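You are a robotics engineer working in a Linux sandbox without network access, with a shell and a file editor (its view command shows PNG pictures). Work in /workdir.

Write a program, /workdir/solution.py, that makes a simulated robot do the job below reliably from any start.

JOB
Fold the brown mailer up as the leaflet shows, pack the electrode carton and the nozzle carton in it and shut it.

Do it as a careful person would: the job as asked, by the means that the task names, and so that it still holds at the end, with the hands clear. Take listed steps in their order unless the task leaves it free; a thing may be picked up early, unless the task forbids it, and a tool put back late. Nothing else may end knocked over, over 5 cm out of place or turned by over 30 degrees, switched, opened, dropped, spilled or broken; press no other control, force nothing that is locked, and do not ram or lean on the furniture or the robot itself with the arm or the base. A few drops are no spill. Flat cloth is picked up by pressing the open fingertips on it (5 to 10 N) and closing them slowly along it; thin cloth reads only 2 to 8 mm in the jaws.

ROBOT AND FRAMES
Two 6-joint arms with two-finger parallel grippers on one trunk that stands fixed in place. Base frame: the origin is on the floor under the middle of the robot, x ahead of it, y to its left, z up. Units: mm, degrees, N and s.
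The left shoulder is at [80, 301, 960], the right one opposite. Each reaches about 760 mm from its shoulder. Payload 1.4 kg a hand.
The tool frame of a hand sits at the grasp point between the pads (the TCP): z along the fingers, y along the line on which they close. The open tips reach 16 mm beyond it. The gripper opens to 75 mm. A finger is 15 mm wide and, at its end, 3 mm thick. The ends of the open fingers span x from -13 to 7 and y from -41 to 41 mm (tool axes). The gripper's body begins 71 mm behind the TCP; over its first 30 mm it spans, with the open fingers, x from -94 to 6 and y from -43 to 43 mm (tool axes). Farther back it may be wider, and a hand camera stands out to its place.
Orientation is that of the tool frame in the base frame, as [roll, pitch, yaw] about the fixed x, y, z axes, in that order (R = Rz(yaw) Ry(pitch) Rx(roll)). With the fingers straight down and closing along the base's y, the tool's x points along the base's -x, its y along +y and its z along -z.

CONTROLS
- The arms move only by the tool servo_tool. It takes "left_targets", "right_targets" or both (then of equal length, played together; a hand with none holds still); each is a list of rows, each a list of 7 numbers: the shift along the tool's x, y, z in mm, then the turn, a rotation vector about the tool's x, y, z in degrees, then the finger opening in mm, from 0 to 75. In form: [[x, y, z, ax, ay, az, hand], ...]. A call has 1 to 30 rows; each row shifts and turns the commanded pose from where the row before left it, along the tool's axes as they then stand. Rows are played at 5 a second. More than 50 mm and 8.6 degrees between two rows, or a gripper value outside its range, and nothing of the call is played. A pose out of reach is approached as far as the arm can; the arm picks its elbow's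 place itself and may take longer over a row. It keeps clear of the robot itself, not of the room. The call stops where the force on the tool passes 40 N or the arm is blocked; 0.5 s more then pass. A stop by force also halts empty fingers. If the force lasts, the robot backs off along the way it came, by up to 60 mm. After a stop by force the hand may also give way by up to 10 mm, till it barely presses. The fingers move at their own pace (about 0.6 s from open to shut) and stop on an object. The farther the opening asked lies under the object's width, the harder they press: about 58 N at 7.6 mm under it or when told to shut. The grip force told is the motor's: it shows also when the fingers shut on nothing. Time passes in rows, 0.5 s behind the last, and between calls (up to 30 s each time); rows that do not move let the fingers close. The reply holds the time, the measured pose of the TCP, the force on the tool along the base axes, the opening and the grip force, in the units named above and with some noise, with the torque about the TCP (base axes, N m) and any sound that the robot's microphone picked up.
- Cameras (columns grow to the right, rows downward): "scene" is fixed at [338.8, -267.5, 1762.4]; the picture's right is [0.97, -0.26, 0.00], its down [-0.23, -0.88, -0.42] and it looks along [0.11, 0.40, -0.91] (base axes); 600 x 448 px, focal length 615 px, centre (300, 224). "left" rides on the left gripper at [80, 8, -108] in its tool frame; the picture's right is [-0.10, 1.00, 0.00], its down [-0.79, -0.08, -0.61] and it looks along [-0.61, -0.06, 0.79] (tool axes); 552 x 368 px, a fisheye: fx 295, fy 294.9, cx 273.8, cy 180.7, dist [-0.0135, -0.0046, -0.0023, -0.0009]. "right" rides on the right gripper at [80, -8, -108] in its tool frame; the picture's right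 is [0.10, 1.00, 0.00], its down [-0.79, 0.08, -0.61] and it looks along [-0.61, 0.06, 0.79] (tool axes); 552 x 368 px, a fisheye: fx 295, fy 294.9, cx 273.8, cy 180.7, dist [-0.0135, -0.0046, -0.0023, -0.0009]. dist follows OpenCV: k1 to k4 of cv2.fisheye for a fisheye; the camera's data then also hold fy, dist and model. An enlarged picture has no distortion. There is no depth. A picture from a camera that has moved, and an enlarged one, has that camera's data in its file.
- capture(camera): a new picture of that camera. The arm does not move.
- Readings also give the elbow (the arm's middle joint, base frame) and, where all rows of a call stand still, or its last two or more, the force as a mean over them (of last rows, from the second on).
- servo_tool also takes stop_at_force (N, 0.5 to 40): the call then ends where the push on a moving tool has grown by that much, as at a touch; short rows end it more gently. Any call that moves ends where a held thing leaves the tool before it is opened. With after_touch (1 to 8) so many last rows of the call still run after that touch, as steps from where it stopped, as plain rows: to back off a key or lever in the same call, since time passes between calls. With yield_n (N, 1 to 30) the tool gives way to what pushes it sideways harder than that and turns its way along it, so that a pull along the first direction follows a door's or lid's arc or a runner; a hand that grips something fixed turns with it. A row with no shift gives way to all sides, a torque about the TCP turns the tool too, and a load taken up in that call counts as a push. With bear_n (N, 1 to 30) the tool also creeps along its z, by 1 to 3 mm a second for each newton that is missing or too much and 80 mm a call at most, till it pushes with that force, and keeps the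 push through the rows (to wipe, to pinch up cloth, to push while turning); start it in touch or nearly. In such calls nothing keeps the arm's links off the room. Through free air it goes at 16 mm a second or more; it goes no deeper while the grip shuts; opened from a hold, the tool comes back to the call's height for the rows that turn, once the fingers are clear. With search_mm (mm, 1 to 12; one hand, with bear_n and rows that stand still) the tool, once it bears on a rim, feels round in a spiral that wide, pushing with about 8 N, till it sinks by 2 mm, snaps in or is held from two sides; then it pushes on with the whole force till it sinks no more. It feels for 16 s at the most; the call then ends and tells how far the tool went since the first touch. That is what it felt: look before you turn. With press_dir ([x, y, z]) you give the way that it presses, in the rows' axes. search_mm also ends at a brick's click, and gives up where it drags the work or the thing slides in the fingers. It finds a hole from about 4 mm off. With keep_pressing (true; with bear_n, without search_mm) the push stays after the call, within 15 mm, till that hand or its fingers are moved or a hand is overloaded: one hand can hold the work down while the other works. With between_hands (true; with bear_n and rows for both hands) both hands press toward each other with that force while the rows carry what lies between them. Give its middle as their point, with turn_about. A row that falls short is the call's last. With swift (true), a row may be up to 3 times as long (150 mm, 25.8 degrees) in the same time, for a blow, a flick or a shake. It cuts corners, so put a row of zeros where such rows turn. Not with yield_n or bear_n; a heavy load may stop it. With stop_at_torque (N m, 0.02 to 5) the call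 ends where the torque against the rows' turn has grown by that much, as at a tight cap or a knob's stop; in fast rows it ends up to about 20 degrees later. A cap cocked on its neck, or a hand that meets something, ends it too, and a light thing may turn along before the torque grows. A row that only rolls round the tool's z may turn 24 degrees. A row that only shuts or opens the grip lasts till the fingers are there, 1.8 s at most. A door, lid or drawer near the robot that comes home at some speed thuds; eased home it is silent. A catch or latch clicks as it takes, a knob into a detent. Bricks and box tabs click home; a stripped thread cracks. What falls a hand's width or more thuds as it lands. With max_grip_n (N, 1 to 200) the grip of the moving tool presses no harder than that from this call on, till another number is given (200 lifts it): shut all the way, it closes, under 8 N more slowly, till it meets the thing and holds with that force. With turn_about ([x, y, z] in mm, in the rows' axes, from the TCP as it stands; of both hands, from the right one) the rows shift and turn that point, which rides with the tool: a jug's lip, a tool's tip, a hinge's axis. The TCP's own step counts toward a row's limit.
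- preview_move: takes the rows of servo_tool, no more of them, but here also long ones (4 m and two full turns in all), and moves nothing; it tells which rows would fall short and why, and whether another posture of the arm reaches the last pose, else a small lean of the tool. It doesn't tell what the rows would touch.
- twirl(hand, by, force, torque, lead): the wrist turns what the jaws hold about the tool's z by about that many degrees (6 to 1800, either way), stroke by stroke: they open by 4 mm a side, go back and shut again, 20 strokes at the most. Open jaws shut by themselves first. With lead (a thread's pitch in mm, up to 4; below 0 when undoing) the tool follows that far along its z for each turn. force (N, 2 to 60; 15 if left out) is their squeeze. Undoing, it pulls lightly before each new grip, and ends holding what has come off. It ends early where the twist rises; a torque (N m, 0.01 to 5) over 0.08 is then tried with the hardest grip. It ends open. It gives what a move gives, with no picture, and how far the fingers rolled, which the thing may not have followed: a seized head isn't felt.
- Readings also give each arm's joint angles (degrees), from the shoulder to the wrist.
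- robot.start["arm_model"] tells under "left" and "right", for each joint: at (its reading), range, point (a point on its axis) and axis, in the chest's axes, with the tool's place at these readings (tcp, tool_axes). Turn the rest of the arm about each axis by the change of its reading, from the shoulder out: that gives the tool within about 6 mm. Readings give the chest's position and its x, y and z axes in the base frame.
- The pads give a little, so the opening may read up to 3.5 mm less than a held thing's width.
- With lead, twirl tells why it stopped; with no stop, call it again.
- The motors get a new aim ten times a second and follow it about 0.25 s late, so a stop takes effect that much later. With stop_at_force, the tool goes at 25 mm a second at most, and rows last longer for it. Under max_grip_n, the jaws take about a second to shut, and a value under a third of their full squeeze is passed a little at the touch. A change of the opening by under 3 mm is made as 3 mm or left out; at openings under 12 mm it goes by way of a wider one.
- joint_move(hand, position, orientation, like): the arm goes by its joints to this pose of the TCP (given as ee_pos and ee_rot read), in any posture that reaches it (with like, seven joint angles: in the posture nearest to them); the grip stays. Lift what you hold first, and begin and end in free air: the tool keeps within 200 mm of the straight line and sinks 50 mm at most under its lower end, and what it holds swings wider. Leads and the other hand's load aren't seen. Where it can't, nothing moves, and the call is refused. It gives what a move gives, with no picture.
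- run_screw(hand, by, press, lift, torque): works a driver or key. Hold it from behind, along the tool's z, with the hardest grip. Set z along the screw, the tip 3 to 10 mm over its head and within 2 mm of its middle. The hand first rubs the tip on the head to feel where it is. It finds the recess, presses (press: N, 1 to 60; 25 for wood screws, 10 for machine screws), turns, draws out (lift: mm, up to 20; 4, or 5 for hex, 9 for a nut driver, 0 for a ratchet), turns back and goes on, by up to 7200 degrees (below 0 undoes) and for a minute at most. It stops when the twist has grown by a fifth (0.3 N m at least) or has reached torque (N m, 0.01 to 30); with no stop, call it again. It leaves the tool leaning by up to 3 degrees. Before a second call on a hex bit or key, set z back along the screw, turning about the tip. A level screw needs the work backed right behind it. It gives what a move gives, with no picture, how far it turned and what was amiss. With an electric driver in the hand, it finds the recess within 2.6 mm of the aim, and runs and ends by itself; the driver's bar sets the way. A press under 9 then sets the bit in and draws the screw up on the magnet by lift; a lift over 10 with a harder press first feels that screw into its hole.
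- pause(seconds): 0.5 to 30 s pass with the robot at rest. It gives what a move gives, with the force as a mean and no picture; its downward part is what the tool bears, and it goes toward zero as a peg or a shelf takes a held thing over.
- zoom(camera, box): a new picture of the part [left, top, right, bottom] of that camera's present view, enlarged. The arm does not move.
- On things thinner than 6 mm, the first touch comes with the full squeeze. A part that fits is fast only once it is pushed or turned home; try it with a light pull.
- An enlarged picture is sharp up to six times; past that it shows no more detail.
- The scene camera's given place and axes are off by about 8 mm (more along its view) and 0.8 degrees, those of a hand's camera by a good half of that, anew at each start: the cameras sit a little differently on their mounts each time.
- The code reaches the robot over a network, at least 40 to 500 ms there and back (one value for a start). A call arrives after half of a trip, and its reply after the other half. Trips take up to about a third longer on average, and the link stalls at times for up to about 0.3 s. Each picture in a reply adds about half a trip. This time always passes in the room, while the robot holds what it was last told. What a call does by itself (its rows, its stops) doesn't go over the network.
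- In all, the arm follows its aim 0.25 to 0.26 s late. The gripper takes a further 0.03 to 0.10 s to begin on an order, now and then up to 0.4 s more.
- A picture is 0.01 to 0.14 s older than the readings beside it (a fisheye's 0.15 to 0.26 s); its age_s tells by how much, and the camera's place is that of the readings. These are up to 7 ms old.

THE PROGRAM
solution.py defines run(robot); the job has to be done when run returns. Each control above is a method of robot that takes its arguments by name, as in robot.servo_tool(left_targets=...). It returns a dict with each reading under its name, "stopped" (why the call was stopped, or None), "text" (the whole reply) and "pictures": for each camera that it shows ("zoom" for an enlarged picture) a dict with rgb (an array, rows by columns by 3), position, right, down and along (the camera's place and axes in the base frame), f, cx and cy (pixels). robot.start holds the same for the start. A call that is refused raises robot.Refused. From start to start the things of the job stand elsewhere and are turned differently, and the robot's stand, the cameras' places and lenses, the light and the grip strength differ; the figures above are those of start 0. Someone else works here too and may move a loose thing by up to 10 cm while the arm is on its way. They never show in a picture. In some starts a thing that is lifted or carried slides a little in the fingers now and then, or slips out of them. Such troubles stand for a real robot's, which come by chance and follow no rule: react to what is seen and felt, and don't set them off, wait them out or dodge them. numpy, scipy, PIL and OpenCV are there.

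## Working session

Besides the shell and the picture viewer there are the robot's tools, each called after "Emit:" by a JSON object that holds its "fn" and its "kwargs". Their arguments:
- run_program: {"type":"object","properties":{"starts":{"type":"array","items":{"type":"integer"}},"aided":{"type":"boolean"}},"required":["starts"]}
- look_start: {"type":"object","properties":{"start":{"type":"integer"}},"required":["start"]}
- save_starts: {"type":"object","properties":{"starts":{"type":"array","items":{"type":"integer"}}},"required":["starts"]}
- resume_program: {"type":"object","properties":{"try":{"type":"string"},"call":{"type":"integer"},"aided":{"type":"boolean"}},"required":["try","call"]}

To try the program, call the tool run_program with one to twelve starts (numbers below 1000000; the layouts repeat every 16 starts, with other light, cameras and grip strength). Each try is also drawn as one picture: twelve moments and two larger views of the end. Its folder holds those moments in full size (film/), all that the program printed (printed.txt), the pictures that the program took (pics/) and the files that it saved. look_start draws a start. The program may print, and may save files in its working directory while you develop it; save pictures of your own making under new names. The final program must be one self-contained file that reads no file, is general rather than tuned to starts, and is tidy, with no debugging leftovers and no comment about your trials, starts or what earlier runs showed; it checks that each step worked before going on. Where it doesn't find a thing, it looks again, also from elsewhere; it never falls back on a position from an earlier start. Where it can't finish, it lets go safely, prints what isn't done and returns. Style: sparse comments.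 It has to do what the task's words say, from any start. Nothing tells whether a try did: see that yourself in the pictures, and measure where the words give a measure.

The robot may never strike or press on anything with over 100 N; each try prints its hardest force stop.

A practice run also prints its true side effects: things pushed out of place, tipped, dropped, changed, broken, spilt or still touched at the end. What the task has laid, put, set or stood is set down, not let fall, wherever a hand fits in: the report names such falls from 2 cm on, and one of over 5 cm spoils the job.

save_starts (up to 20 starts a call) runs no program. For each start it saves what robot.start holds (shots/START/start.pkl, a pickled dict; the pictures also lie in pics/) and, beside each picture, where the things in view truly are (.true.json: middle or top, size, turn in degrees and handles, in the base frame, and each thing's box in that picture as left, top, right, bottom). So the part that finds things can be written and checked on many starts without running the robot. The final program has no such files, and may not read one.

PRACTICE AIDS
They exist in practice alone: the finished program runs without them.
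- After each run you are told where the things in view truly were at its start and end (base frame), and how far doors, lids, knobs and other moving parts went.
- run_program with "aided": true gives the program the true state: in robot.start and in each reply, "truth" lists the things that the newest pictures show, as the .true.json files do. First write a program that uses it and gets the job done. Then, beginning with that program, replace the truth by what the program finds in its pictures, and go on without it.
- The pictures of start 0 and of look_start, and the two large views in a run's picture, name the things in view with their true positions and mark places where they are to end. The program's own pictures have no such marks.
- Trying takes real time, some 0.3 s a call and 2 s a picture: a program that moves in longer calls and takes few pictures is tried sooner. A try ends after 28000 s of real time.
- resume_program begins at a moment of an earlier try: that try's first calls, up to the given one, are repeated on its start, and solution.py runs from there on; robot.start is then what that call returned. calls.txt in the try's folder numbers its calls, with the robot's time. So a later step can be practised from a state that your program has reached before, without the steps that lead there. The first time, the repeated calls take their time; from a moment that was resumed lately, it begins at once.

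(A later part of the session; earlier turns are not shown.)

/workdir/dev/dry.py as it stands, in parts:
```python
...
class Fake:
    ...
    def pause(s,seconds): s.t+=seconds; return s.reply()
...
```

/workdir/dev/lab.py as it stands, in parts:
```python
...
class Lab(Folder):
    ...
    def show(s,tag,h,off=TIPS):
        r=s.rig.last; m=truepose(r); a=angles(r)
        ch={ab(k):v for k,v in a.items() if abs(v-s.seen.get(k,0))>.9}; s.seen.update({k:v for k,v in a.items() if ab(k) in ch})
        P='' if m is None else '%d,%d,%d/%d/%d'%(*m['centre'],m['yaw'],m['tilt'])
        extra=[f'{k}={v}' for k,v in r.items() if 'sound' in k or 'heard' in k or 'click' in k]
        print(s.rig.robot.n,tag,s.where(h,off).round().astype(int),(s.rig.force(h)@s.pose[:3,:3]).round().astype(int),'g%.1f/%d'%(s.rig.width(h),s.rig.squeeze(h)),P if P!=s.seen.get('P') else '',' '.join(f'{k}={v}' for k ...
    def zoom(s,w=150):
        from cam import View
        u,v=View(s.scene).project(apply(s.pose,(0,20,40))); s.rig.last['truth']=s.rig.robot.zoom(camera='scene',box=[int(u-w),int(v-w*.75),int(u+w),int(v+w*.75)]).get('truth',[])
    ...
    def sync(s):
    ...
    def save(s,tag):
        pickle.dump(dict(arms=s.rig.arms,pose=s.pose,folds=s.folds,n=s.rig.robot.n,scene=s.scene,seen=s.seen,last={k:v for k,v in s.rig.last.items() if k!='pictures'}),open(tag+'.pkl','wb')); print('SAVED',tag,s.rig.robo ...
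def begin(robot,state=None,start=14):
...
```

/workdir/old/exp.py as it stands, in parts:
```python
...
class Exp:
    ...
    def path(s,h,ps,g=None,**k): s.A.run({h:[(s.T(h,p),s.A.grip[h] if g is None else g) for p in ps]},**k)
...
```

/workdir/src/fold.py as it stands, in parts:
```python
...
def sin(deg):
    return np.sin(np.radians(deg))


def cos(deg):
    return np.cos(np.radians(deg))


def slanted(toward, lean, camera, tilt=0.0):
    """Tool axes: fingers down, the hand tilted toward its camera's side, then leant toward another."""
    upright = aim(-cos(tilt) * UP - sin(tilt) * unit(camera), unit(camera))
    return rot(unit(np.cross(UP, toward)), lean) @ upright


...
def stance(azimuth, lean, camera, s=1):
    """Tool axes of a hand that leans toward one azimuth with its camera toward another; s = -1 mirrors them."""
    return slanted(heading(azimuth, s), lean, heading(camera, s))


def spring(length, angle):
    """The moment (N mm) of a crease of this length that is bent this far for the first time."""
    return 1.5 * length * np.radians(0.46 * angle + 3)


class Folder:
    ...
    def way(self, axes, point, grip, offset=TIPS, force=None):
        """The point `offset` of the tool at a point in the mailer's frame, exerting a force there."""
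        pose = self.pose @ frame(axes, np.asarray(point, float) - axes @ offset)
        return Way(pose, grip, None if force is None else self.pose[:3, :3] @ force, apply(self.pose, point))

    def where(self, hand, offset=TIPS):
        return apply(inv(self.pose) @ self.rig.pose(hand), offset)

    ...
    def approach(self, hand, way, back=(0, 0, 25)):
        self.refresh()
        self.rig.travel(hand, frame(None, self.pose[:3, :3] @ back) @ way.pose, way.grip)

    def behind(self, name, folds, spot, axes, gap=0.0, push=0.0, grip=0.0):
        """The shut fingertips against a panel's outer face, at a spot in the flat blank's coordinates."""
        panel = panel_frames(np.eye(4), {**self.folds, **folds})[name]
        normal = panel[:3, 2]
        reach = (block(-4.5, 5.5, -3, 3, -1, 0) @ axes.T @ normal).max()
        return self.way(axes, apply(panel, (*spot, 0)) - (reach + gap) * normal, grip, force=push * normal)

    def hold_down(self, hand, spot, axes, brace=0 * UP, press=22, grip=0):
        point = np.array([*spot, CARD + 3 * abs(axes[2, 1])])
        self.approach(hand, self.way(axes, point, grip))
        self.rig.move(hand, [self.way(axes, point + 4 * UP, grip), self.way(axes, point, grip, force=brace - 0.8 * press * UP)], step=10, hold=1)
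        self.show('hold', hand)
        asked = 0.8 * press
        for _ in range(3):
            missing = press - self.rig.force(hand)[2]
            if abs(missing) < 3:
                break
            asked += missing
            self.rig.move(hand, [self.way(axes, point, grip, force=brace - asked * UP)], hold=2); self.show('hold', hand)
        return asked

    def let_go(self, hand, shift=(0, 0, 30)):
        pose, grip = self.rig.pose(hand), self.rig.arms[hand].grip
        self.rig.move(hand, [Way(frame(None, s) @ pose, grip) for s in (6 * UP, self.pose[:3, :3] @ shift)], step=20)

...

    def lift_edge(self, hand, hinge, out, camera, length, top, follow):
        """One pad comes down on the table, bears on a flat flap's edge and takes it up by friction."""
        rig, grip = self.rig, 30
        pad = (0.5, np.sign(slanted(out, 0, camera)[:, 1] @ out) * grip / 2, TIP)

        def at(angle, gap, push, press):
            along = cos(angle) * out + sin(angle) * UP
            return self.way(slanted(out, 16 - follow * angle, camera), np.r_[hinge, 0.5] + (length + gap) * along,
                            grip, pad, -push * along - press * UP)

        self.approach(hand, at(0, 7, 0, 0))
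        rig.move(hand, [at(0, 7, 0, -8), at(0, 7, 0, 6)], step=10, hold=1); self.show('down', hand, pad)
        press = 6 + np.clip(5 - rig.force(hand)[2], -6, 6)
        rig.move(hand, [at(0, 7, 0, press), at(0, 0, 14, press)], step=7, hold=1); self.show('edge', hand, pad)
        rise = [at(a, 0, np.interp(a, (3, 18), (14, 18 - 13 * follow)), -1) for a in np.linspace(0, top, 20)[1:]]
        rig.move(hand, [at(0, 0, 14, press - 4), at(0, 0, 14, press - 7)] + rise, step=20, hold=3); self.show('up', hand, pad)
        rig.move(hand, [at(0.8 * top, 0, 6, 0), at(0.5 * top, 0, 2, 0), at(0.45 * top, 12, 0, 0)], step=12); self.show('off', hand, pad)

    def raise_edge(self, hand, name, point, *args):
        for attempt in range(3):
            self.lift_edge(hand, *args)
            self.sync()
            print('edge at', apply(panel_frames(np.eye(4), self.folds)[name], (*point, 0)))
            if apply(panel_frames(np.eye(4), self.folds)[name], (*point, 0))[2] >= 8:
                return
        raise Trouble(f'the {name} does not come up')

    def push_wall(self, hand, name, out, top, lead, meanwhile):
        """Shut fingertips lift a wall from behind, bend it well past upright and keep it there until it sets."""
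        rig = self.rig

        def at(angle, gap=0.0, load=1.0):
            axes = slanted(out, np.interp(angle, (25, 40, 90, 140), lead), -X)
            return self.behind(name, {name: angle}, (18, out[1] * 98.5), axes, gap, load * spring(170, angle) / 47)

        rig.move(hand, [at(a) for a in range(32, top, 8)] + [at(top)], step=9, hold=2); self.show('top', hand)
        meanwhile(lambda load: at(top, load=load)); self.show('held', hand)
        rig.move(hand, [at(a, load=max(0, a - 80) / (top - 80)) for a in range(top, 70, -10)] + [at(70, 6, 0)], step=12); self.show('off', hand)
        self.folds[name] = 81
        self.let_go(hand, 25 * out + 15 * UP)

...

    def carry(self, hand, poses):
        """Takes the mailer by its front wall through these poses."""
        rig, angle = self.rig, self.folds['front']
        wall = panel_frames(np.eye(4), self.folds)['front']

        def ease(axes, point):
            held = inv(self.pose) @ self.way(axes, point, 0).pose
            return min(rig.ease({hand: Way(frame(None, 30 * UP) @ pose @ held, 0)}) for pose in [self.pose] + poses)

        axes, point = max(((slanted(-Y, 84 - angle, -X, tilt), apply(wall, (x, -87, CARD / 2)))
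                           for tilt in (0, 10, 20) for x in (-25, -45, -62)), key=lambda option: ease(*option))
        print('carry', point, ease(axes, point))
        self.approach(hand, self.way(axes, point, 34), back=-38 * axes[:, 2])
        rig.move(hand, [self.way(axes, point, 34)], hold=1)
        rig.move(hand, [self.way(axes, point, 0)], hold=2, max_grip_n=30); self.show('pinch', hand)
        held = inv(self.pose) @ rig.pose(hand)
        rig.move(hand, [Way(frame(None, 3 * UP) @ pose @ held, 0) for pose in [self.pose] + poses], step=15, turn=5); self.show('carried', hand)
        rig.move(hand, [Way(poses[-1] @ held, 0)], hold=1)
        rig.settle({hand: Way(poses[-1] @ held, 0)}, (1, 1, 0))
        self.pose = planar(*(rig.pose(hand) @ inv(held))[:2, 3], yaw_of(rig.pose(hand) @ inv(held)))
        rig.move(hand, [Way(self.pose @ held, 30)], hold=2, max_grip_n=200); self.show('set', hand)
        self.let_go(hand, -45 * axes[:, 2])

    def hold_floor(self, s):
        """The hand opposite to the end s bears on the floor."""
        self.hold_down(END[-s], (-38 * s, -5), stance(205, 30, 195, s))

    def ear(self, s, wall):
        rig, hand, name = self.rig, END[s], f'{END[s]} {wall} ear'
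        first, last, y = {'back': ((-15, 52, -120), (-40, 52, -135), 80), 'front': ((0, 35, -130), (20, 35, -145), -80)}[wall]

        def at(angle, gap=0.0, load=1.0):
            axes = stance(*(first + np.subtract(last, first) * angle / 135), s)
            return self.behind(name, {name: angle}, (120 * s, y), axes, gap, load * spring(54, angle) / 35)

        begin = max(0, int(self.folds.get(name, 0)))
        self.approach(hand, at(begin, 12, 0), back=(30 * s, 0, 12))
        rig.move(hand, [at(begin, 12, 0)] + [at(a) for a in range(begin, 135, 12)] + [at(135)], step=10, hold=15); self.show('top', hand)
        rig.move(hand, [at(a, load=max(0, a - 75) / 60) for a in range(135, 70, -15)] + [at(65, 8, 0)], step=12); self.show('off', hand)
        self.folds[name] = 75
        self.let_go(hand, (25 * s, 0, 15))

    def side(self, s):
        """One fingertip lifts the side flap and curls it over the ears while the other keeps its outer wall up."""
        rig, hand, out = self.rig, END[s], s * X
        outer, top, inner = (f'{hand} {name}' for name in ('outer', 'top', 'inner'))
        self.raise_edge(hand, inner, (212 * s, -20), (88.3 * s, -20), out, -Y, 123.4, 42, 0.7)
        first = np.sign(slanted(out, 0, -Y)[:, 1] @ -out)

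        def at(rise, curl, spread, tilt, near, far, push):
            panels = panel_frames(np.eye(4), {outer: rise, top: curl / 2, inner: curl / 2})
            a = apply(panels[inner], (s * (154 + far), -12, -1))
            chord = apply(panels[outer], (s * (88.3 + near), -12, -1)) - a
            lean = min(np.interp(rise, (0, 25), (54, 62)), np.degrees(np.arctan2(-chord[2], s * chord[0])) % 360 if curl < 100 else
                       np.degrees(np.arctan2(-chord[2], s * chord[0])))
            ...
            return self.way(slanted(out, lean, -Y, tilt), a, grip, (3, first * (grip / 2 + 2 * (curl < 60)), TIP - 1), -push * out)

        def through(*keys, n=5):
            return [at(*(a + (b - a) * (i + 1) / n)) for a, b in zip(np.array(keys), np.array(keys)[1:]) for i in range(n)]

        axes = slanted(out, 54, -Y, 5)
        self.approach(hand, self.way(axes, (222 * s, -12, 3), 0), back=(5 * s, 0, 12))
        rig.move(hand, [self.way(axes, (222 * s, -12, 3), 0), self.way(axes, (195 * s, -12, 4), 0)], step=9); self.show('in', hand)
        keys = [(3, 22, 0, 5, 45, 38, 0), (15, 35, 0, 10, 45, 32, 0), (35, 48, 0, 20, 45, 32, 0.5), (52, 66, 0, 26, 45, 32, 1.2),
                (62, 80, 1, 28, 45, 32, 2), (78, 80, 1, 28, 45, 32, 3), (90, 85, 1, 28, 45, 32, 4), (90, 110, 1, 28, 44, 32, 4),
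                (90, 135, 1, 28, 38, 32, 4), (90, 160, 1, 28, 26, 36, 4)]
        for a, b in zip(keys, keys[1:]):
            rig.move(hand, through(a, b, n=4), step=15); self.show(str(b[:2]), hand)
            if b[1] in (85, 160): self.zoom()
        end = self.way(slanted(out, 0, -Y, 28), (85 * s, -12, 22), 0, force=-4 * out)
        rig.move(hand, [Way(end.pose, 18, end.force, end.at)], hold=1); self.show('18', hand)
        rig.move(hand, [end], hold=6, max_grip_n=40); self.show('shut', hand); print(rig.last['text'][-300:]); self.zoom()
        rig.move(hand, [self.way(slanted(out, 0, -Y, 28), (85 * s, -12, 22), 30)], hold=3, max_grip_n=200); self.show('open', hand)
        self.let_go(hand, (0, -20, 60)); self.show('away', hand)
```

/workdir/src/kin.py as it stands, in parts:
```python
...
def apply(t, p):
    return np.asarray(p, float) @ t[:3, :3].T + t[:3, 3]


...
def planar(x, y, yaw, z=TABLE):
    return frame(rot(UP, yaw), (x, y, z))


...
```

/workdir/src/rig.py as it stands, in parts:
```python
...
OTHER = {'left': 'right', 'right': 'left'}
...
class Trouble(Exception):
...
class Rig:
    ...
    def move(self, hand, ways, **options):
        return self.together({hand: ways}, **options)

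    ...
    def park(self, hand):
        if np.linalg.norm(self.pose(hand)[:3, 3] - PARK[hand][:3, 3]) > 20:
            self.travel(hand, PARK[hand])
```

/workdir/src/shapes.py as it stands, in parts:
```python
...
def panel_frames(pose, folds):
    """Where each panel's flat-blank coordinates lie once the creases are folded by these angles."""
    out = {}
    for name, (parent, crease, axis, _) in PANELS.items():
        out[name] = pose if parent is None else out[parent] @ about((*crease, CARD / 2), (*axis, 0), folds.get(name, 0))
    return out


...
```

View /workdir/v/m.png

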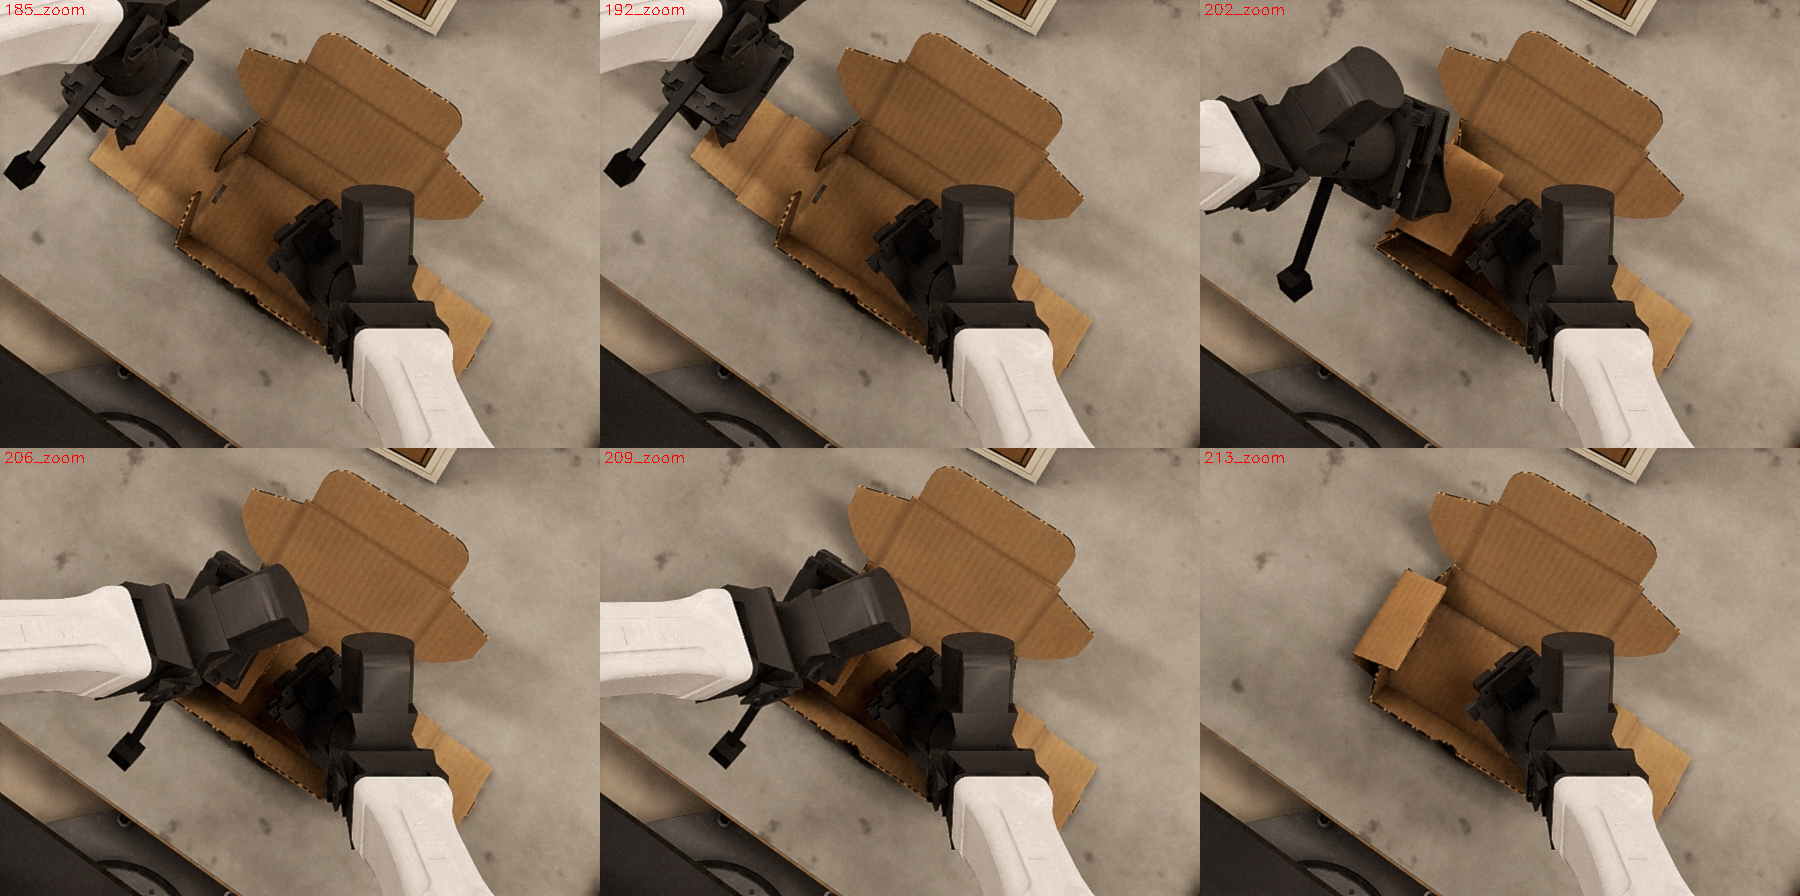

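```bash
cd /workdir; python3 - <<'E'
s=open('src/fold.py').read()
a=s.index("    def push_wall("); b=s.index("    def carry(")
s=s[:a]+'''    def push_wall(self, hand, name, out, lead, meanwhile):
        """Shut fingertips lift a wall from behind, crease it nearly flat and let it come back upright."""
        rig = self.rig

        def at(angle, gap=0.0, load=1.0):
            axes = slanted(out, np.interp(angle, (25, 40, 90, 140, 170), lead), -X)
            return self.behind(name, {name: angle}, (18, out[1] * 98.5), axes, gap, load * spring(170, angle) / 47)

        rig.move(hand, [at(a) for a in range(32, 129, 8)], step=9, hold=1); self.show('128', hand)
        meanwhile(); self.show('128', hand)
        rig.move(hand, [at(a) for a in range(135, 171, 7)], step=9, hold=2); self.show('top', hand); self.zoom()
        rig.robot.pause(seconds=6)
        rig.move(hand, [at(a, load=max(0, a - 100) / 70) for a in range(170, 89, -10)] + [at(88, 8, 0)], step=12); self.show('off', hand)
        self.folds[name] = 100
        self.let_go(hand, 25 * out + 15 * UP)

    def back_wall(self):
        rig, (left, right) = self.rig, HANDS
        self.hold_down(right, (18, -21), slanted(-Y, 50, -X))
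        self.raise_edge(left, 'tuck', (18, 262), (18, 51.5), Y, -X, 210.7, 35, 0.8, 9)

        def under(y, z, lean):
            return self.way(slanted(Y, lean, -X), (18, 51.5 + y, z), 0)

        self.approach(left, under(224, 3, 52), back=(0, 5, 12))
        rig.move(left, [under(224, 3, 52), under(194, 4, 52)], step=12); self.show('in', left)
        rig.move(left, [under(186, 35, 62), under(170, 75, 72), under(143, 110, 74)], step=12); self.show('lift', left)
        rig.move(left, [under(128, 88, 74), under(88, 52, 73)], step=12, hold=1); self.show('half', left)
        rig.move(left, [under(102 * cos(a), 102 * sin(a), 70) for a in range(40, 91, 10)], step=12, hold=3); self.show('arc', left)
        rig.move(left, [under(102 * cos(a), 102 * sin(a), 70) for a in range(80, 39, -10)] + [under(50, 20, 70)], step=16); self.show('deep', left)

        def withdraw():
            rig.move(right, [self.way(slanted(-Y, 50, -X), (18, y, z), 0) for y, z in ((-21, 9), (-40, 16), (-195, 25))], step=25)

        self.push_wall(left, 'back', Y, (70, 70, 55, 40, 30), withdraw)
        self.sync()

    def front_wall(self):
        rig, (left, right) = self.rig, HANDS
        axes, upright = slanted(-Y, 54, -X), slanted(-Y, 5, -X, 16)
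        self.approach(right, self.way(slanted(-Y, 16, -X), (25, -175, 30), 0))
        self.approach(left, self.way(upright, (18, -25, 5), 0))
        self.hold_down(left, (18, 20), upright, -7 * Y)
        self.raise_edge(right, 'front', (25, -111), (25, -51.5), -Y, -X, 59.5, 38, 0, 22)
        self.approach(right, self.way(axes, (18, -122, 3), 0), back=(0, -5, 12))
        rig.move(right, [self.way(axes, (18, -122, 3), 0), self.way(axes, (18, -96, 4), 0)], step=9, hold=1); self.show('in', right)
        self.push_wall(right, 'front', -Y, (56, 58, 55, 54, 56), lambda: None)
        self.let_go(left, (0, -15, 70))

'''+s[b:]
s=s.replace("def lift_edge(self, hand, hinge, out, camera, length, top, follow):","def lift_edge(self, hand, hinge, out, camera, length, top, follow, push):")
s=s.replace("(14, 18 - 13 * follow)), -1) for a in np.linspace(0, top, 20)[1:]]","(14, push)), -1) for a in np.linspace(0, top, 23)[1:]]")
s=s.replace("123.4, 42, 0.7)","123.4, 38, 0.7, 13)")
s=s.replace("        self.approach(hand, self.way(axes, point, grip))\n        self.rig.move(hand, [self.way(axes, point + 4 * UP, grip)","        if np.linalg.norm(self.where(hand) - point) > 60:\n            self.approach(hand, self.way(axes, point, grip))\n        self.rig.move(hand, [self.way(axes, point + 6 * UP, grip)")
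open('src/fold.py','w').write(s)
E
cat > solution.py <<'E'
import sys; sys.path.insert(0,'/workdir/dev')
from lab import *
def run(robot):
    J=begin(robot,'/workdir/runs/030_start14/poseA.pkl'); rig=J.rig; L,R=HANDS
    J.back_wall(); J.front_wall(); rig.park(R); J.sync(); J.save('walls')
    J.carry(L,[planar(365,-20,-45),planar(405,0,-90)]); rig.park(L); J.sync(); J.show('B',L); J.save('poseB')
    for s in (1,-1):
        J.hold_floor(s); J.ear(s,'back'); J.sync(); J.ear(s,'front'); J.sync(); J.show('ears',L)
        if s==1: J.let_go(L,(-30,0,70)); rig.park(L)
    J.save('ears')
E
python3 dev/dry.py 14 2>&1 | grep -v "^[0-9]* hold" | tail -70
```

```text
DRY: {'lid': -14, 'tuck': -28, 'right wing': -6, 'left wing': -3}
DRY: {'lid': -14, 'tuck': -28, 'right wing': -6, 'left wing': -3}
DRY: {'lid': -14, 'tuck': -28, 'right wing': -6, 'left wing': -3}
69 down [  25 -118    1] [0 0 0] g34.0/0  
70 edge [  25 -111    1] [0 0 0] g34.0/0  
DRY: {'other': 17}
71 up [ 25 -98  37] [0 0 0] g34.0/0  
72 off [  25 -120   22] [0 0 0] g34.0/0  
edge at [  25.  -109.4   15.5]
DRY: {'front': -3}
75 in [ 18 -96   4] [0 0 0] g0.0/0  
DRY: {'front': 5, 'other': 16}
76 128 [ 18 -24  40] [0 0 0] g0.0/0  
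76 128 [ 18 -24  40] [0 0 0] g0.0/0  
DRY: {'other': 8}
77 top [18 -6 13] [0 0 0] g0.0/0  
DRY: {'other': 8}
80 off [ 18 -64  48] [0 0 0] g0.0/0  
DRY: {'lid': -14, 'tuck': -31, 'right wing': -6, 'left wing': -4}
SAVED walls 84
carry [-25.  -45.3  36.5] 50.0
DRY: {'lid': -10, 'tuck': -30, 'right wing': 5}
DRY: {'lid': -10, 'tuck': -30}
DRY: {'front': -2, 'lid': -3, 'tuck': -30}
87 pinch [-25 -45  36] [0 0 0] g0.0/0  
DRY: {'front': -2, 'lid': -17, 'tuck': -31, 'left wing': -5, 'back': -1, 'right wing': 5}
88 carried [-5 65 39] [0 0 0] g0.0/0  
DRY: {'back': 2, 'lid': -12, 'tuck': -7, 'right wing': 6}
DRY: {'lid': -3, 'tuck': -30}
90 set [-25 -45  36] [0 0 0] g34.0/0  
DRY: {'lid': -6, 'tuck': -30}
DRY: {'lid': -9, 'tuck': -12, 'left wing': -7}
93 B [-440 -135  214] [0 0 0] g34.0/0  
SAVED poseB 93
DRY: {'lid': -9, 'tuck': -10}
DRY: {'front': -1, 'lid': -7, 'tuck': -32}
DRY: {'front': -1, 'lid': -5, 'tuck': -32}
DRY: {'front': -1, 'lid': -5, 'tuck': -32}
DRY: {'front': -1, 'lid': -5, 'tuck': -32}
DRY: {'right front ear': 2, 'right back ear': 3, 'right wing': 3}
DRY: {'right front ear': 2, 'right back ear': 3, 'right wing': 3}
101 top [63 20 25] [0 0 0] g0.0/0  
DRY: {'right front ear': 2, 'right back ear': 3, 'right wing': 3}
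102 off [113  21  25] [0 0 0] g0.0/0  
DRY: {'right front ear': 5, 'right wing': -12, 'right back ear': -3, 'lid': 6}
DRY: {'lid': 6, 'right back ear': -3, 'right wing': -11}
107 top [ 65 -17  24] [0 0 0] g0.0/0  
DRY: {'lid': 6, 'right back ear': -3, 'right wing': -12}
108 off [112 -21  25] [0 0 0] g0.0/0  
110 ears [-38  -5   3] [0 0 0] g0.0/0  
DRY: {'front': 1, 'lid': -6, 'tuck': -27, 'left wing': 2}
DRY: {'lid': 3, 'tuck': -6, 'left wing': 4}
DRY: {'lid': -9, 'tuck': -10}
DRY: {'front': -1, 'lid': -7, 'tuck': -32}
DRY: {'front': -1, 'lid': -5, 'tuck': -32}
DRY: {'front': -1, 'lid': -5, 'tuck': -32}
DRY: {'front': -1, 'lid': -5, 'tuck': -32}
DRY: {'left front ear': 2, 'left back ear': 3, 'left wing': 3}
DRY: {'left front ear': 2, 'left back ear': 3, 'left wing': 3}
120 top [-63  20  25] [0 0 0] g0.0/0  
DRY: {'left front ear': 2, 'left back ear': 3, 'left wing': 3}
121 off [-113   21   25] [0 0 0] g0.0/0  
DRY: {'left front ear': 5, 'left wing': -11, 'left back ear': -3, 'lid': 6}
DRY: {'lid': 6, 'left back ear': -3, 'left wing': -11}
126 top [-65 -17  24] [0 0 0] g0.0/0  
DRY: {'lid': 6, 'left back ear': -3, 'left wing': -12}
127 off [-112  -21   25] [0 0 0] g0.0/0  
129 ears [-137  -21   40] [0 0 0] g0.0/0  
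SAVED ears 129
calls 95 time 206 cpu 7
```

```bash
cd /workdir; python3 - <<'E'
s=open('src/fold.py').read()
s=s.replace("def push_wall(self, hand, name, out, lead, meanwhile):","def push_wall(self, hand, name, out, lead):")
s=s.replace("""        rig.move(hand, [at(a) for a in range(32, 129, 8)], step=9, hold=1); self.show('128', hand)
        meanwhile(); self.show('128', hand)
        rig.move(hand, [at(a) for a in range(135, 171, 7)], step=9, hold=2); self.show('top', hand); self.zoom()
""","""        rig.move(hand, [at(a) for a in range(34, 171, 8)], step=9, hold=2); self.zoom(); self.show('top', hand); self.show('top', OTHER[hand])
""")
a=s.index("        def withdraw():"); b=s.index("    def front_wall")
s=s[:a]+"""        self.push_wall(left, 'back', Y, (70, 70, 55, 40, 25))
        self.let_go(right, (0, -20, 50))
        self.folds['lid'] = -15
        self.sync()

"""+s[b:]
s=s.replace("(56, 58, 55, 54, 56), lambda: None)","(56, 58, 56, 58, 61))").replace("slanted(-Y, 5, -X, 16)","slanted(-Y, 1, -X, 16)")
s=s.replace("self.hold_down(right, (18, -21), slanted(-Y, 50, -X))","self.hold_down(right, (18, -22), slanted(-Y, 50, -X))")
s=s.replace("        self.let_go(left, (0, -15, 70))","        self.folds['back'] = 88\n        self.let_go(left, (0, -15, 70))")
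open('src/fold.py','w').write(s)
E
python3 dev/dry.py 14 2>&1 | grep -v "^[0-9]* hold" | tail -70
```

```text
51 half [ 18 139  52] [0 0 0] g0.0/0  
52 arc [ 18  51 102] [0 0 0] g0.0/0  
53 deep [ 18 101  20] [0 0 0] g0.0/0  
DRY: {'other': 13}
55 top [18  6 12] [0 0 0] g0.0/0  
55 top [ 18 -22   5] [0 0 0] g0.0/0  
DRY: {'other': 13}
57 off [18 64 48] [0 0 0] g0.0/0  
DRY: {'lid': -12, 'tuck': -7, 'right wing': -6, 'back': 2, 'left wing': 3}
DRY: {'back': 2, 'lid': -12, 'tuck': -7, 'right wing': -6, 'left wing': 3}
DRY: {'back': 2, 'lid': -12, 'tuck': -7, 'right wing': -6, 'left wing': 3}
DRY: {'back': 2, 'lid': -12, 'tuck': -7, 'right wing': -6, 'left wing': 3}
68 down [  25 -118    1] [0 0 0] g34.0/0  
69 edge [  25 -111    1] [0 0 0] g34.0/0  
70 up [ 25 -98  37] [0 0 0] g34.0/0  
71 off [  25 -120   22] [0 0 0] g34.0/0  
edge at [  25.  -109.4   15.5]
DRY: {'front': -3}
74 in [ 18 -96   4] [0 0 0] g0.0/0  
DRY: {'front': -1, 'other': 9, 'right front ear': 2}
76 top [18 -6 13] [0 0 0] g0.0/0  
76 top [18 20  3] [0 0 0] g0.0/0  
DRY: {'other': 9, 'front': 2, 'right front ear': 2}
78 off [ 18 -64  48] [0 0 0] g0.0/0  
DRY: {'lid': 2}
SAVED walls 82
carry [-25.  -45.3  36.5] 50.0
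DRY: {'front': -2}
85 pinch [-25 -45  36] [0 0 0] g0.0/0  
DRY: {'front': -2, 'left wing': -8, 'lid': -12, 'tuck': -4, 'back': 3}
86 carried [-5 65 39] [0 0 0] g0.0/0  
DRY: {'back': -1, 'lid': -12, 'tuck': -3}
DRY: {'tuck': -9}
88 set [-25 -45  36] [0 0 0] g34.0/0  
DRY: {'tuck': -8}
91 B [-440 -135  214] [0 0 0] g34.0/0  
SAVED poseB 91
DRY: {'front': -1}
DRY: {'front': -1}
DRY: {'front': -1}
DRY: {'front': -1}
DRY: {'right front ear': 5}
DRY: {'right front ear': 5}
99 top [63 25 31] [0 0 0] g0.0/0  
DRY: {'right front ear': 5}
100 off [113  27  31] [0 0 0] g0.0/0  
DRY: {'right front ear': 5, 'right back ear': -5, 'right wing': 6}
DRY: {'right back ear': -5, 'right wing': 6}
105 top [ 65 -17  24] [0 0 0] g0.0/0  
DRY: {'right back ear': -5, 'right wing': 6}
106 off [112 -21  25] [0 0 0] g0.0/0  
108 ears [-38  -5   3] [0 0 0] g0.0/0  
DRY: {'front': 1}
DRY: {'front': -1}
DRY: {'front': -1}
DRY: {'front': -1}
DRY: {'front': -1}
DRY: {'left front ear': 5}
DRY: {'left front ear': 5}
118 top [-63  25  31] [0 0 0] g0.0/0  
DRY: {'left front ear': 5}
119 off [-113   27   31] [0 0 0] g0.0/0  
DRY: {'left front ear': 5, 'left back ear': -5, 'left wing': 6}
DRY: {'left back ear': -5, 'left wing': 6}
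124 top [-65 -17  24] [0 0 0] g0.0/0  
DRY: {'left back ear': -5, 'left wing': 6}
125 off [-112  -21   25] [0 0 0] g0.0/0  
127 ears [-137  -21   40] [0 0 0] g0.0/0  
SAVED ears 127
calls 93 time 204 cpu 8
```

Emit:
{"fn": "resume_program", "kwargs": {"try": "030_start14", "call": 36, "aided": true}}

```text
start 14: the program ran to its end; ended at 292 s after 89 calls; force stops 0; side effects: sp box is still touched; picture: runs/044_start14/film.png
truly, at the start (base frame, mm): brown mailer middle [374.0, 60.0, 741.0], turned -86.0 degrees; electrode carton middle [340.0, 415.0, 748.0], turned 61.0 degrees; brown mailer inside top [378.0, 61.0, 743.0], turned -86.0 degrees; nozzle carton middle [440.0, -198.0, 748.0], turned 62.0 degrees; brown mailer left wall top middle [362.0, 211.0, 741.0], turned to -0.0 degrees (shut 90.0, open 0.0); brown mailer left outer wall middle [365.0, 178.0, 741.0], turned to -0.0 degrees (shut 90.0, open 0.0); brown mailer right front ear middle [303.0, -53.0, 741.0], turned to -0.0 degrees (shut 90.0, open 0.0); brown mailer left inner wall middle [360.0, 243.0, 741.0], turned to -0.0 degrees (shut 90.0, open 0.0); brown mailer left front ear middle [286.0, 161.0, 741.0], turned to -0.0 degrees (shut 90.0, open 0.0); brown mailer left back ear middle [445.0, 174.0, 741.0], turned to 0.0 degrees (shut 90.0, open 0.0); brown mailer front wall middle [293.0, 54.0, 741.0], turned to 0.0 degrees (shut 90.0, open 0.0); brown mailer right outer wall middle [383.0, -57.0, 741.0], turned to -0.0 degrees (shut 90.0, open 0.0); brown mailer right wall top middle [385.0, -90.0, 741.0], turned to -0.0 degrees (shut 90.0, open 0.0); brown mailer right inner wall middle [388.0, -122.0, 741.0], turned to -0.0 degrees (shut 90.0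, open 0.0); brown mailer back wall middle [455.0, 67.0, 741.0], turned to -0.0 degrees (shut 90.0, open 0.0); brown mailer left lid wing middle [526.0, 171.0, 741.0], turned to 0.0 degrees (shut 90.0, open 0.0)
truly, at the end (base frame, mm): brown mailer middle [403.0, 1.0, 741.0], turned -89.0 degrees; electrode carton middle [340.0, 415.0, 748.0], turned 61.0 degrees; brown mailer inside top [407.0, 1.0, 743.0], turned -89.0 degrees; nozzle carton middle [401.0, -374.0, 748.0], turned 0.0 degrees; brown mailer left wall top middle [401.0, 151.0, 742.0], turned to 0.2 degrees (shut 90.0, open 0.0); brown mailer front wall middle [353.0, 0.0, 771.0], turned to 93.4 degrees (shut 90.0, open 0.0); brown mailer left front ear middle [337.0, 102.0, 770.0], turned to -39.2 degrees (shut 90.0, open 0.0); brown mailer left outer wall middle [401.0, 119.0, 742.0], turned to 0.1 degrees (shut 90.0, open 0.0); brown mailer right outer wall middle [404.0, -117.0, 742.0], turned to 0.2 degrees (shut 90.0, open 0.0); brown mailer left inner wall middle [401.0, 183.0, 742.0], turned to 0.0 degrees (shut 90.0, open 0.0); brown mailer right front ear middle [340.0, -103.0, 770.0], turned to -39.1 degrees (shut 90.0, open 0.0); brown mailer back wall middle [457.0, 1.0, 771.0], turned to 84.3 degrees (shut 90.0, open 0.0); brown mailer right back ear middle [473.0, -101.0, 768.0], turned to -41.4 degrees (shut 90.0, open 0.0); brown mailer left back ear middle [469.0, 104.0, 768.0], turned to -37.7 degrees (shut 90.0, open 0.0); brown mailer right wall top middle [404.0, -150.0, 742.0], turned to 0.1 degrees (shut 90.0, open 0.0); brown mailer left lid wing middle [465.0, 100.0, 850.0], turned to 0.2 degrees (shut 90.0, open 0.0)
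truly, parts that move: brown mailer left wall top turns from 90 (shut) to 0 (open) degrees: -0 at the start, -0 to 0.3 on the way, 0.2 at the end; brown mailer left outer wall turns from 90 (shut) to 0 (open) degrees: -0 at the start, -0 to 0.3 on the way, 0.1 at the end; brown mailer right front ear turns from 90 (shut) to 0 (open) degrees: -0 at the start, -71.3 to 0.1 on the way, -39.1 at the end; brown mailer left inner wall turns from 90 (shut) to 0 (open) degrees: -0 at the start, -0 to -0 on the way, 0 at the end; brown mailer left front ear turns from 90 (shut) to 0 (open) degrees: -0 at the start, -71.3 to 0.1 on the way, -39.2 at the end; brown mailer left back ear turns from 90 (shut) to 0 (open) degrees: 0 at the start, -74.9 to 0.2 on the way, -37.7 at the end; brown mailer front wall turns from 90 (shut) to 0 (open) degrees: 0 at the start, 0 to 158.9 on the way, 93.4 at the end; brown mailer right outer wall turns from 90 (shut) to 0 (open) degrees: -0 at the start, -0 to 0.3 on the way, 0.2 at the end
1] [1 0 5] g30.0/0  
42 edge [ 18 258   1] [ 2 11  4] g30.8/3  
43 up [ 22 205 118] [-2  1  0] g30.0/0  lid=5.1
44 off [ 18 264  62] [ 2 -2  0] g30.0/0  
edge at [ 18.  261.5  13.8]
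47 in [ 19 246   4] [ 2  2 -1] g0.0/45  lid=7.6
48 lift [ 18 195 107] [ 1  2 -2] g0.0/45  tuck=2.1 lid=24.8 back=19.2
49 half [ 19 139  55] [1 3 1] g0.0/45  lid=42.4 tuck=1.0 back=12.1
50 arc [ 18  50 106] [-2  2  2] g0.0/45  lid=52.0 back=65.8
51 deep [ 20 100  24] [-2  0  2] g0.0/45 362,-39,741/-3/0 back=28.8 lid=25.7
53 top [15  8 22] [ 3 13 26] g0.0/45 362,-40,741/-3/0 back=156.0 lid=-21.7 Rbe=-58.1 Lbe=-58.1
53 top [ 17 -24   0] [ 1 -4 19] g0.0/39  
55 off [20 62 51] [-3  0  2] g0.0/45 362,-39,741/-3/0 back=95.2 lid=-1.8 Rbe=-41.6 Lbe=-41.6
61 hold [13 13  5] [-1  4 23] g0.0/45  back=84.5
63 down [  25 -118    0] [-1  0  7] g30.0/0 362,-40,741/-3/0 
64 edge [  26 -107    2] [  3 -10   3] g30.8/4  
65 up [ 31 -68  38] [-1 -3  0] g30.0/0 362,-39,741/-2/0 front=7.7
66 off [  26 -118   22] [1 1 0] g30.0/0  
edge at [  25.  -110.7    8. ]
69 down [  25 -118    0] [-1  0  6] g30.0/0  
70 edge [  26 -105    2] [ 2 -9  1] g30.8/4  
71 up [ 27 -91  32] [ 0 -8  0] g30.5/3  front=40.8
72 off [  24 -119   23] [ 2  0 -1] g30.0/0  front=18.5
edge at [  25.  -108.4   19. ]
75 in [ 18 -96   5] [ 2 -2 -2] g0.0/45  
77 top [18 -7 22] [  1 -18  16] g0.0/45 363,-36,741/-2/0 front=152.8 Rfe=-48.0 Lfe=-48.0
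77 top [13 15  4] [-1  4 23] g0.0/45  
79 off [ 19 -63  50] [ 0  1 -2] g0.0/45  front=93.5 Rfe=-39.2 Lfe=-39.2
SAVED walls 83
carry [-45.  -49.3  36.9] 50.0
86 pinch [-45 -51  40] [1 0 0] g2.7/30 362,-39,741/-1/0 front=99.5
87 carried [-10  78  45] [ 2 -1  0] g2.7/30 402,-1,745/-89/4 front=95.4 Lbe=-37.7
90 set [-43 -49  43] [-3 -3  1] g29.7/0 401,1,741/-89/0 front=93.6
93 B [-439 -124  215] [ 0  0 -1] g29.7/0  
SAVED poseB 93
95 hold [-41 -12   1] [-4 -4 29] g0.0/45 401,0,741/-89/0 
96 hold [-39 -10   5] [-5 -5 24] g0.0/45  
99 top [60 32 38] [0 0 1] g0.0/45 402,0,741/-90/0 
100 off [112  30  35] [ 0 -3  1] g0.0/45  
105 top [ 62 -22  32] [0 0 0] g0.0/45  
106 off [111 -23  30] [-1  2  0] g0.0/45  
108 ears [-39 -11   5] [-5 -4 23] g0.0/45  
112 hold [ 43 -11   0] [ 4 -4 28] g0.0/44  
113 hold [ 41 -10   3] [ 5 -4 24] g0.0/45  
116 top [-59  32  39] [ 0  1 -1] g0.0/45 402,0,741/-89/0 
117 off [-110   32   36] [ 0 -2  1] g0.0/45  
122 top [-62 -24  32] [0 0 0] g0.0/45  
123 off [-109  -24   31] [ 1  2 -1] g0.0/45  
125 ears [-132  -24   48] [ 1  0 -1] g0.0/45 403,0,741/-89/0 
SAVED ears 125
```

```bash
cd /workdir; python3 - <<'E'
s=open('src/fold.py').read()
a=s.index("        def at(angle, gap=0.0, load=1.0):\n            axes = stance("); b=s.index("    def side(")
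s=s[:a]+'''        def at(angle, gap=0.0, load=1.0):
            axes = stance(*(first + np.subtract(last, first) * angle / 135), s)
            height = np.interp(angle, (-20, 30), (72, 80))
            return self.behind(name, {name: angle}, (120 * s, height * y), axes, gap, load * spring(54, max(0, angle)) / 35)

        begin = int(self.folds.get(name, 0))
        gap = 12 - 0.2 * min(0, begin)
        self.approach(hand, at(begin, gap, 0), back=(30 * s, 0, 12))
        rig.move(hand, [at(begin, gap, 0)] + [at(a) for a in range(begin, 147, 12)] + [at(148)], step=10, hold=15); self.show('top', hand)
        rig.move(hand, [at(a, load=max(0, a - 85) / 60) for a in range(145, 80, -15)] + [at(78, 8, 0)], step=12); self.show('off', hand)
        self.folds[name] = 86
        self.let_go(hand, (25 * s, 0, 15))

'''+s[b:]
s=s.replace("(-40, 52, -135), 80), 'front': ((0, 35, -130), (20, 35, -145), -80)","(-40, 52, -135), 1), 'front': ((0, 35, -130), (20, 35, -145), -1)")
a=s.index("        keys = [(3, 22"); b=s.index("        for a, b in zip(keys")
s=s[:a]+'''        keys = [(3, 22, 0, 5, 45, 38, 0), (15, 25, 0, 10, 45, 32, 0), (40, 26, 0, 20, 45, 32, 0.5), (68, 28, 0, 26, 45, 32, 1),
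                (88, 36, 0, 28, 45, 32, 1.5), (90, 60, 1, 28, 45, 32, 2), (90, 85, 1, 28, 45, 32, 2), (90, 110, 1, 28, 44, 32, 3),
                (90, 135, 1, 28, 38, 32, 4), (90, 160, 1, 28, 26, 36, 4)]
'''+s[b:]
s=s.replace("            rig.move(hand, through(a, b, n=4), step=15); self.show(str(b[:2]), hand)\n","            if not rig.move(hand, through(a, b, n=4), step=15): raise Trouble('jam')\n            self.show(str(b[:2]), hand)\n")
a=s.index("    def raise_edge("); b=s.index("    def push_wall(")
s=s[:a]+'''    def raise_edge(self, hand, name, point, *args):
        for attempt in range(4):
            held = self.lift_edge(hand, *args)
            self.sync()
            print('edge at', apply(panel_frames(np.eye(4), self.folds)[name], (*point, 0)))
            if apply(panel_frames(np.eye(4), self.folds)[name], (*point, 0))[2] >= 10:
                return
        raise Trouble(f'the {name} does not come up')

'''+s[b:]
open('src/fold.py','w').write(s)
E
cat > solution.py <<'E'
import sys; sys.path.insert(0,'/workdir/dev')
from lab import *
def run(robot):
    J=begin(robot,'/workdir/runs/044_start14/poseB.pkl'); rig=J.rig; L,R=HANDS; print(J.folds)
    for s in (1,-1):
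        J.hold_floor(s); J.ear(s,'back'); J.sync(); J.ear(s,'front'); J.sync(); J.show('ears',L)
        if s==1: J.let_go(L,(-30,0,70)); rig.park(L)
    J.save('ears')
    J.side(-1); rig.park(L); J.sync(); J.save('side1')
E
python3 dev/dry.py 14 2>&1 | grep -v "^[0-9]* hold" | tail -70
```

```text
{'left outer': 0.2, 'right outer': 0.2, 'right top': 0.2, 'left top': 0.2, 'right front ear': -39.2, 'left back ear': -37.7, 'right inner': -0.1, 'left inner': 0.0, 'left front ear': -39.2, 'right back ear': -41.4, 'back': 84.6, 'front': 93.5, 'left wing': 0.2, 'lid': -1.7, 'tuck': 0.6, 'right wing': 0.4}
DRY: {'front': 3}
DRY: {'front': 3}
DRY: {'front': 3}
DRY: {'front': 3}
DRY: {'right back ear': -3}
101 top [58 32 32] [0 0 0] g0.0/0  
102 off [107  23  33] [0 0 0] g0.0/0  
DRY: {'right front ear': -1, 'right back ear': 3, 'right wing': 5}
DRY: {'right back ear': 3, 'right wing': 5}
107 top [ 59 -25  28] [0 0 0] g0.0/0  
DRY: {'right back ear': 3, 'right wing': 5}
108 off [106 -19  28] [0 0 0] g0.0/0  
110 ears [-38  -5   3] [0 0 0] g0.0/0  
DRY: {'front': 5}
DRY: {'front': 3}
DRY: {'front': 3}
DRY: {'front': 3}
DRY: {'front': 3}
DRY: {'left back ear': -4}
120 top [-58  32  32] [0 0 0] g0.0/0  
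121 off [-107   23   33] [0 0 0] g0.0/0  
DRY: {'left front ear': -2, 'left back ear': 3, 'left wing': 5}
DRY: {'left back ear': 3, 'left wing': 5}
126 top [-59 -25  28] [0 0 0] g0.0/0  
DRY: {'left back ear': 3, 'left wing': 5}
127 off [-106  -19   28] [0 0 0] g0.0/0  
129 ears [-131  -19   43] [0 0 0] g0.0/0  
SAVED ears 129
131 down [-219  -20    1] [0 0 0] g34.0/0  
132 edge [-212  -20    1] [0 0 0] g34.0/0  
DRY: {'left wing': -2}
133 up [-186  -20   76] [0 0 0] g34.0/0  
DRY: {'left wing': -1}
134 off [-218  -20   40] [0 0 0] g34.0/0  
edge at [-210.3  -20.    15.7]
DRY: {'left inner': -1}
137 in [-195  -12    4] [0 0 0] g0.0/0  
DRY: {'left inner': 3}
138 (15, 25) [-178   -9   37] [0 0 0] g0.0/0  
139 (40, 26) [-154   -9   71] [0 0 0] g0.0/0  
140 (68, 28) [-112   -9   93] [0 0 0] g0.0/0  
141 (88, 36) [-74  -9  93] [0 0 0] g0.0/0  
142 (90, 60) [-75  -9  66] [0 0 0] g53.9/0  
143 (90, 85) [-72  -9  59] [0 0 0] g49.6/0  
145 (90, 110) [-71  -9  51] [0 0 0] g44.2/0  
DRY: {'other': 16, 'left front ear': 6}
146 (90, 135) [-74  -9  41] [0 0 0] g37.2/0  
DRY: {'other': 15, 'left front ear': 5}
147 (90, 160) [-79  -9  28] [0 0 0] g27.8/0  
DRY: {'other': 19}
149 18 [-85 -12  22] [0 0 0] g18.0/0  
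DRY: {'other': 19, 'left front ear': -2}
150 shut [-85 -12  22] [0 0 0] g0.0/0  

DRY: {'other': 19}
152 open [-85 -12  22] [0 0 0] g34.0/0  
DRY: {'other': 20}
153 away [-85 -32  82] [0 0 0] g34.0/0  
SAVED side1 155
calls 64 time 127 cpu 4
```

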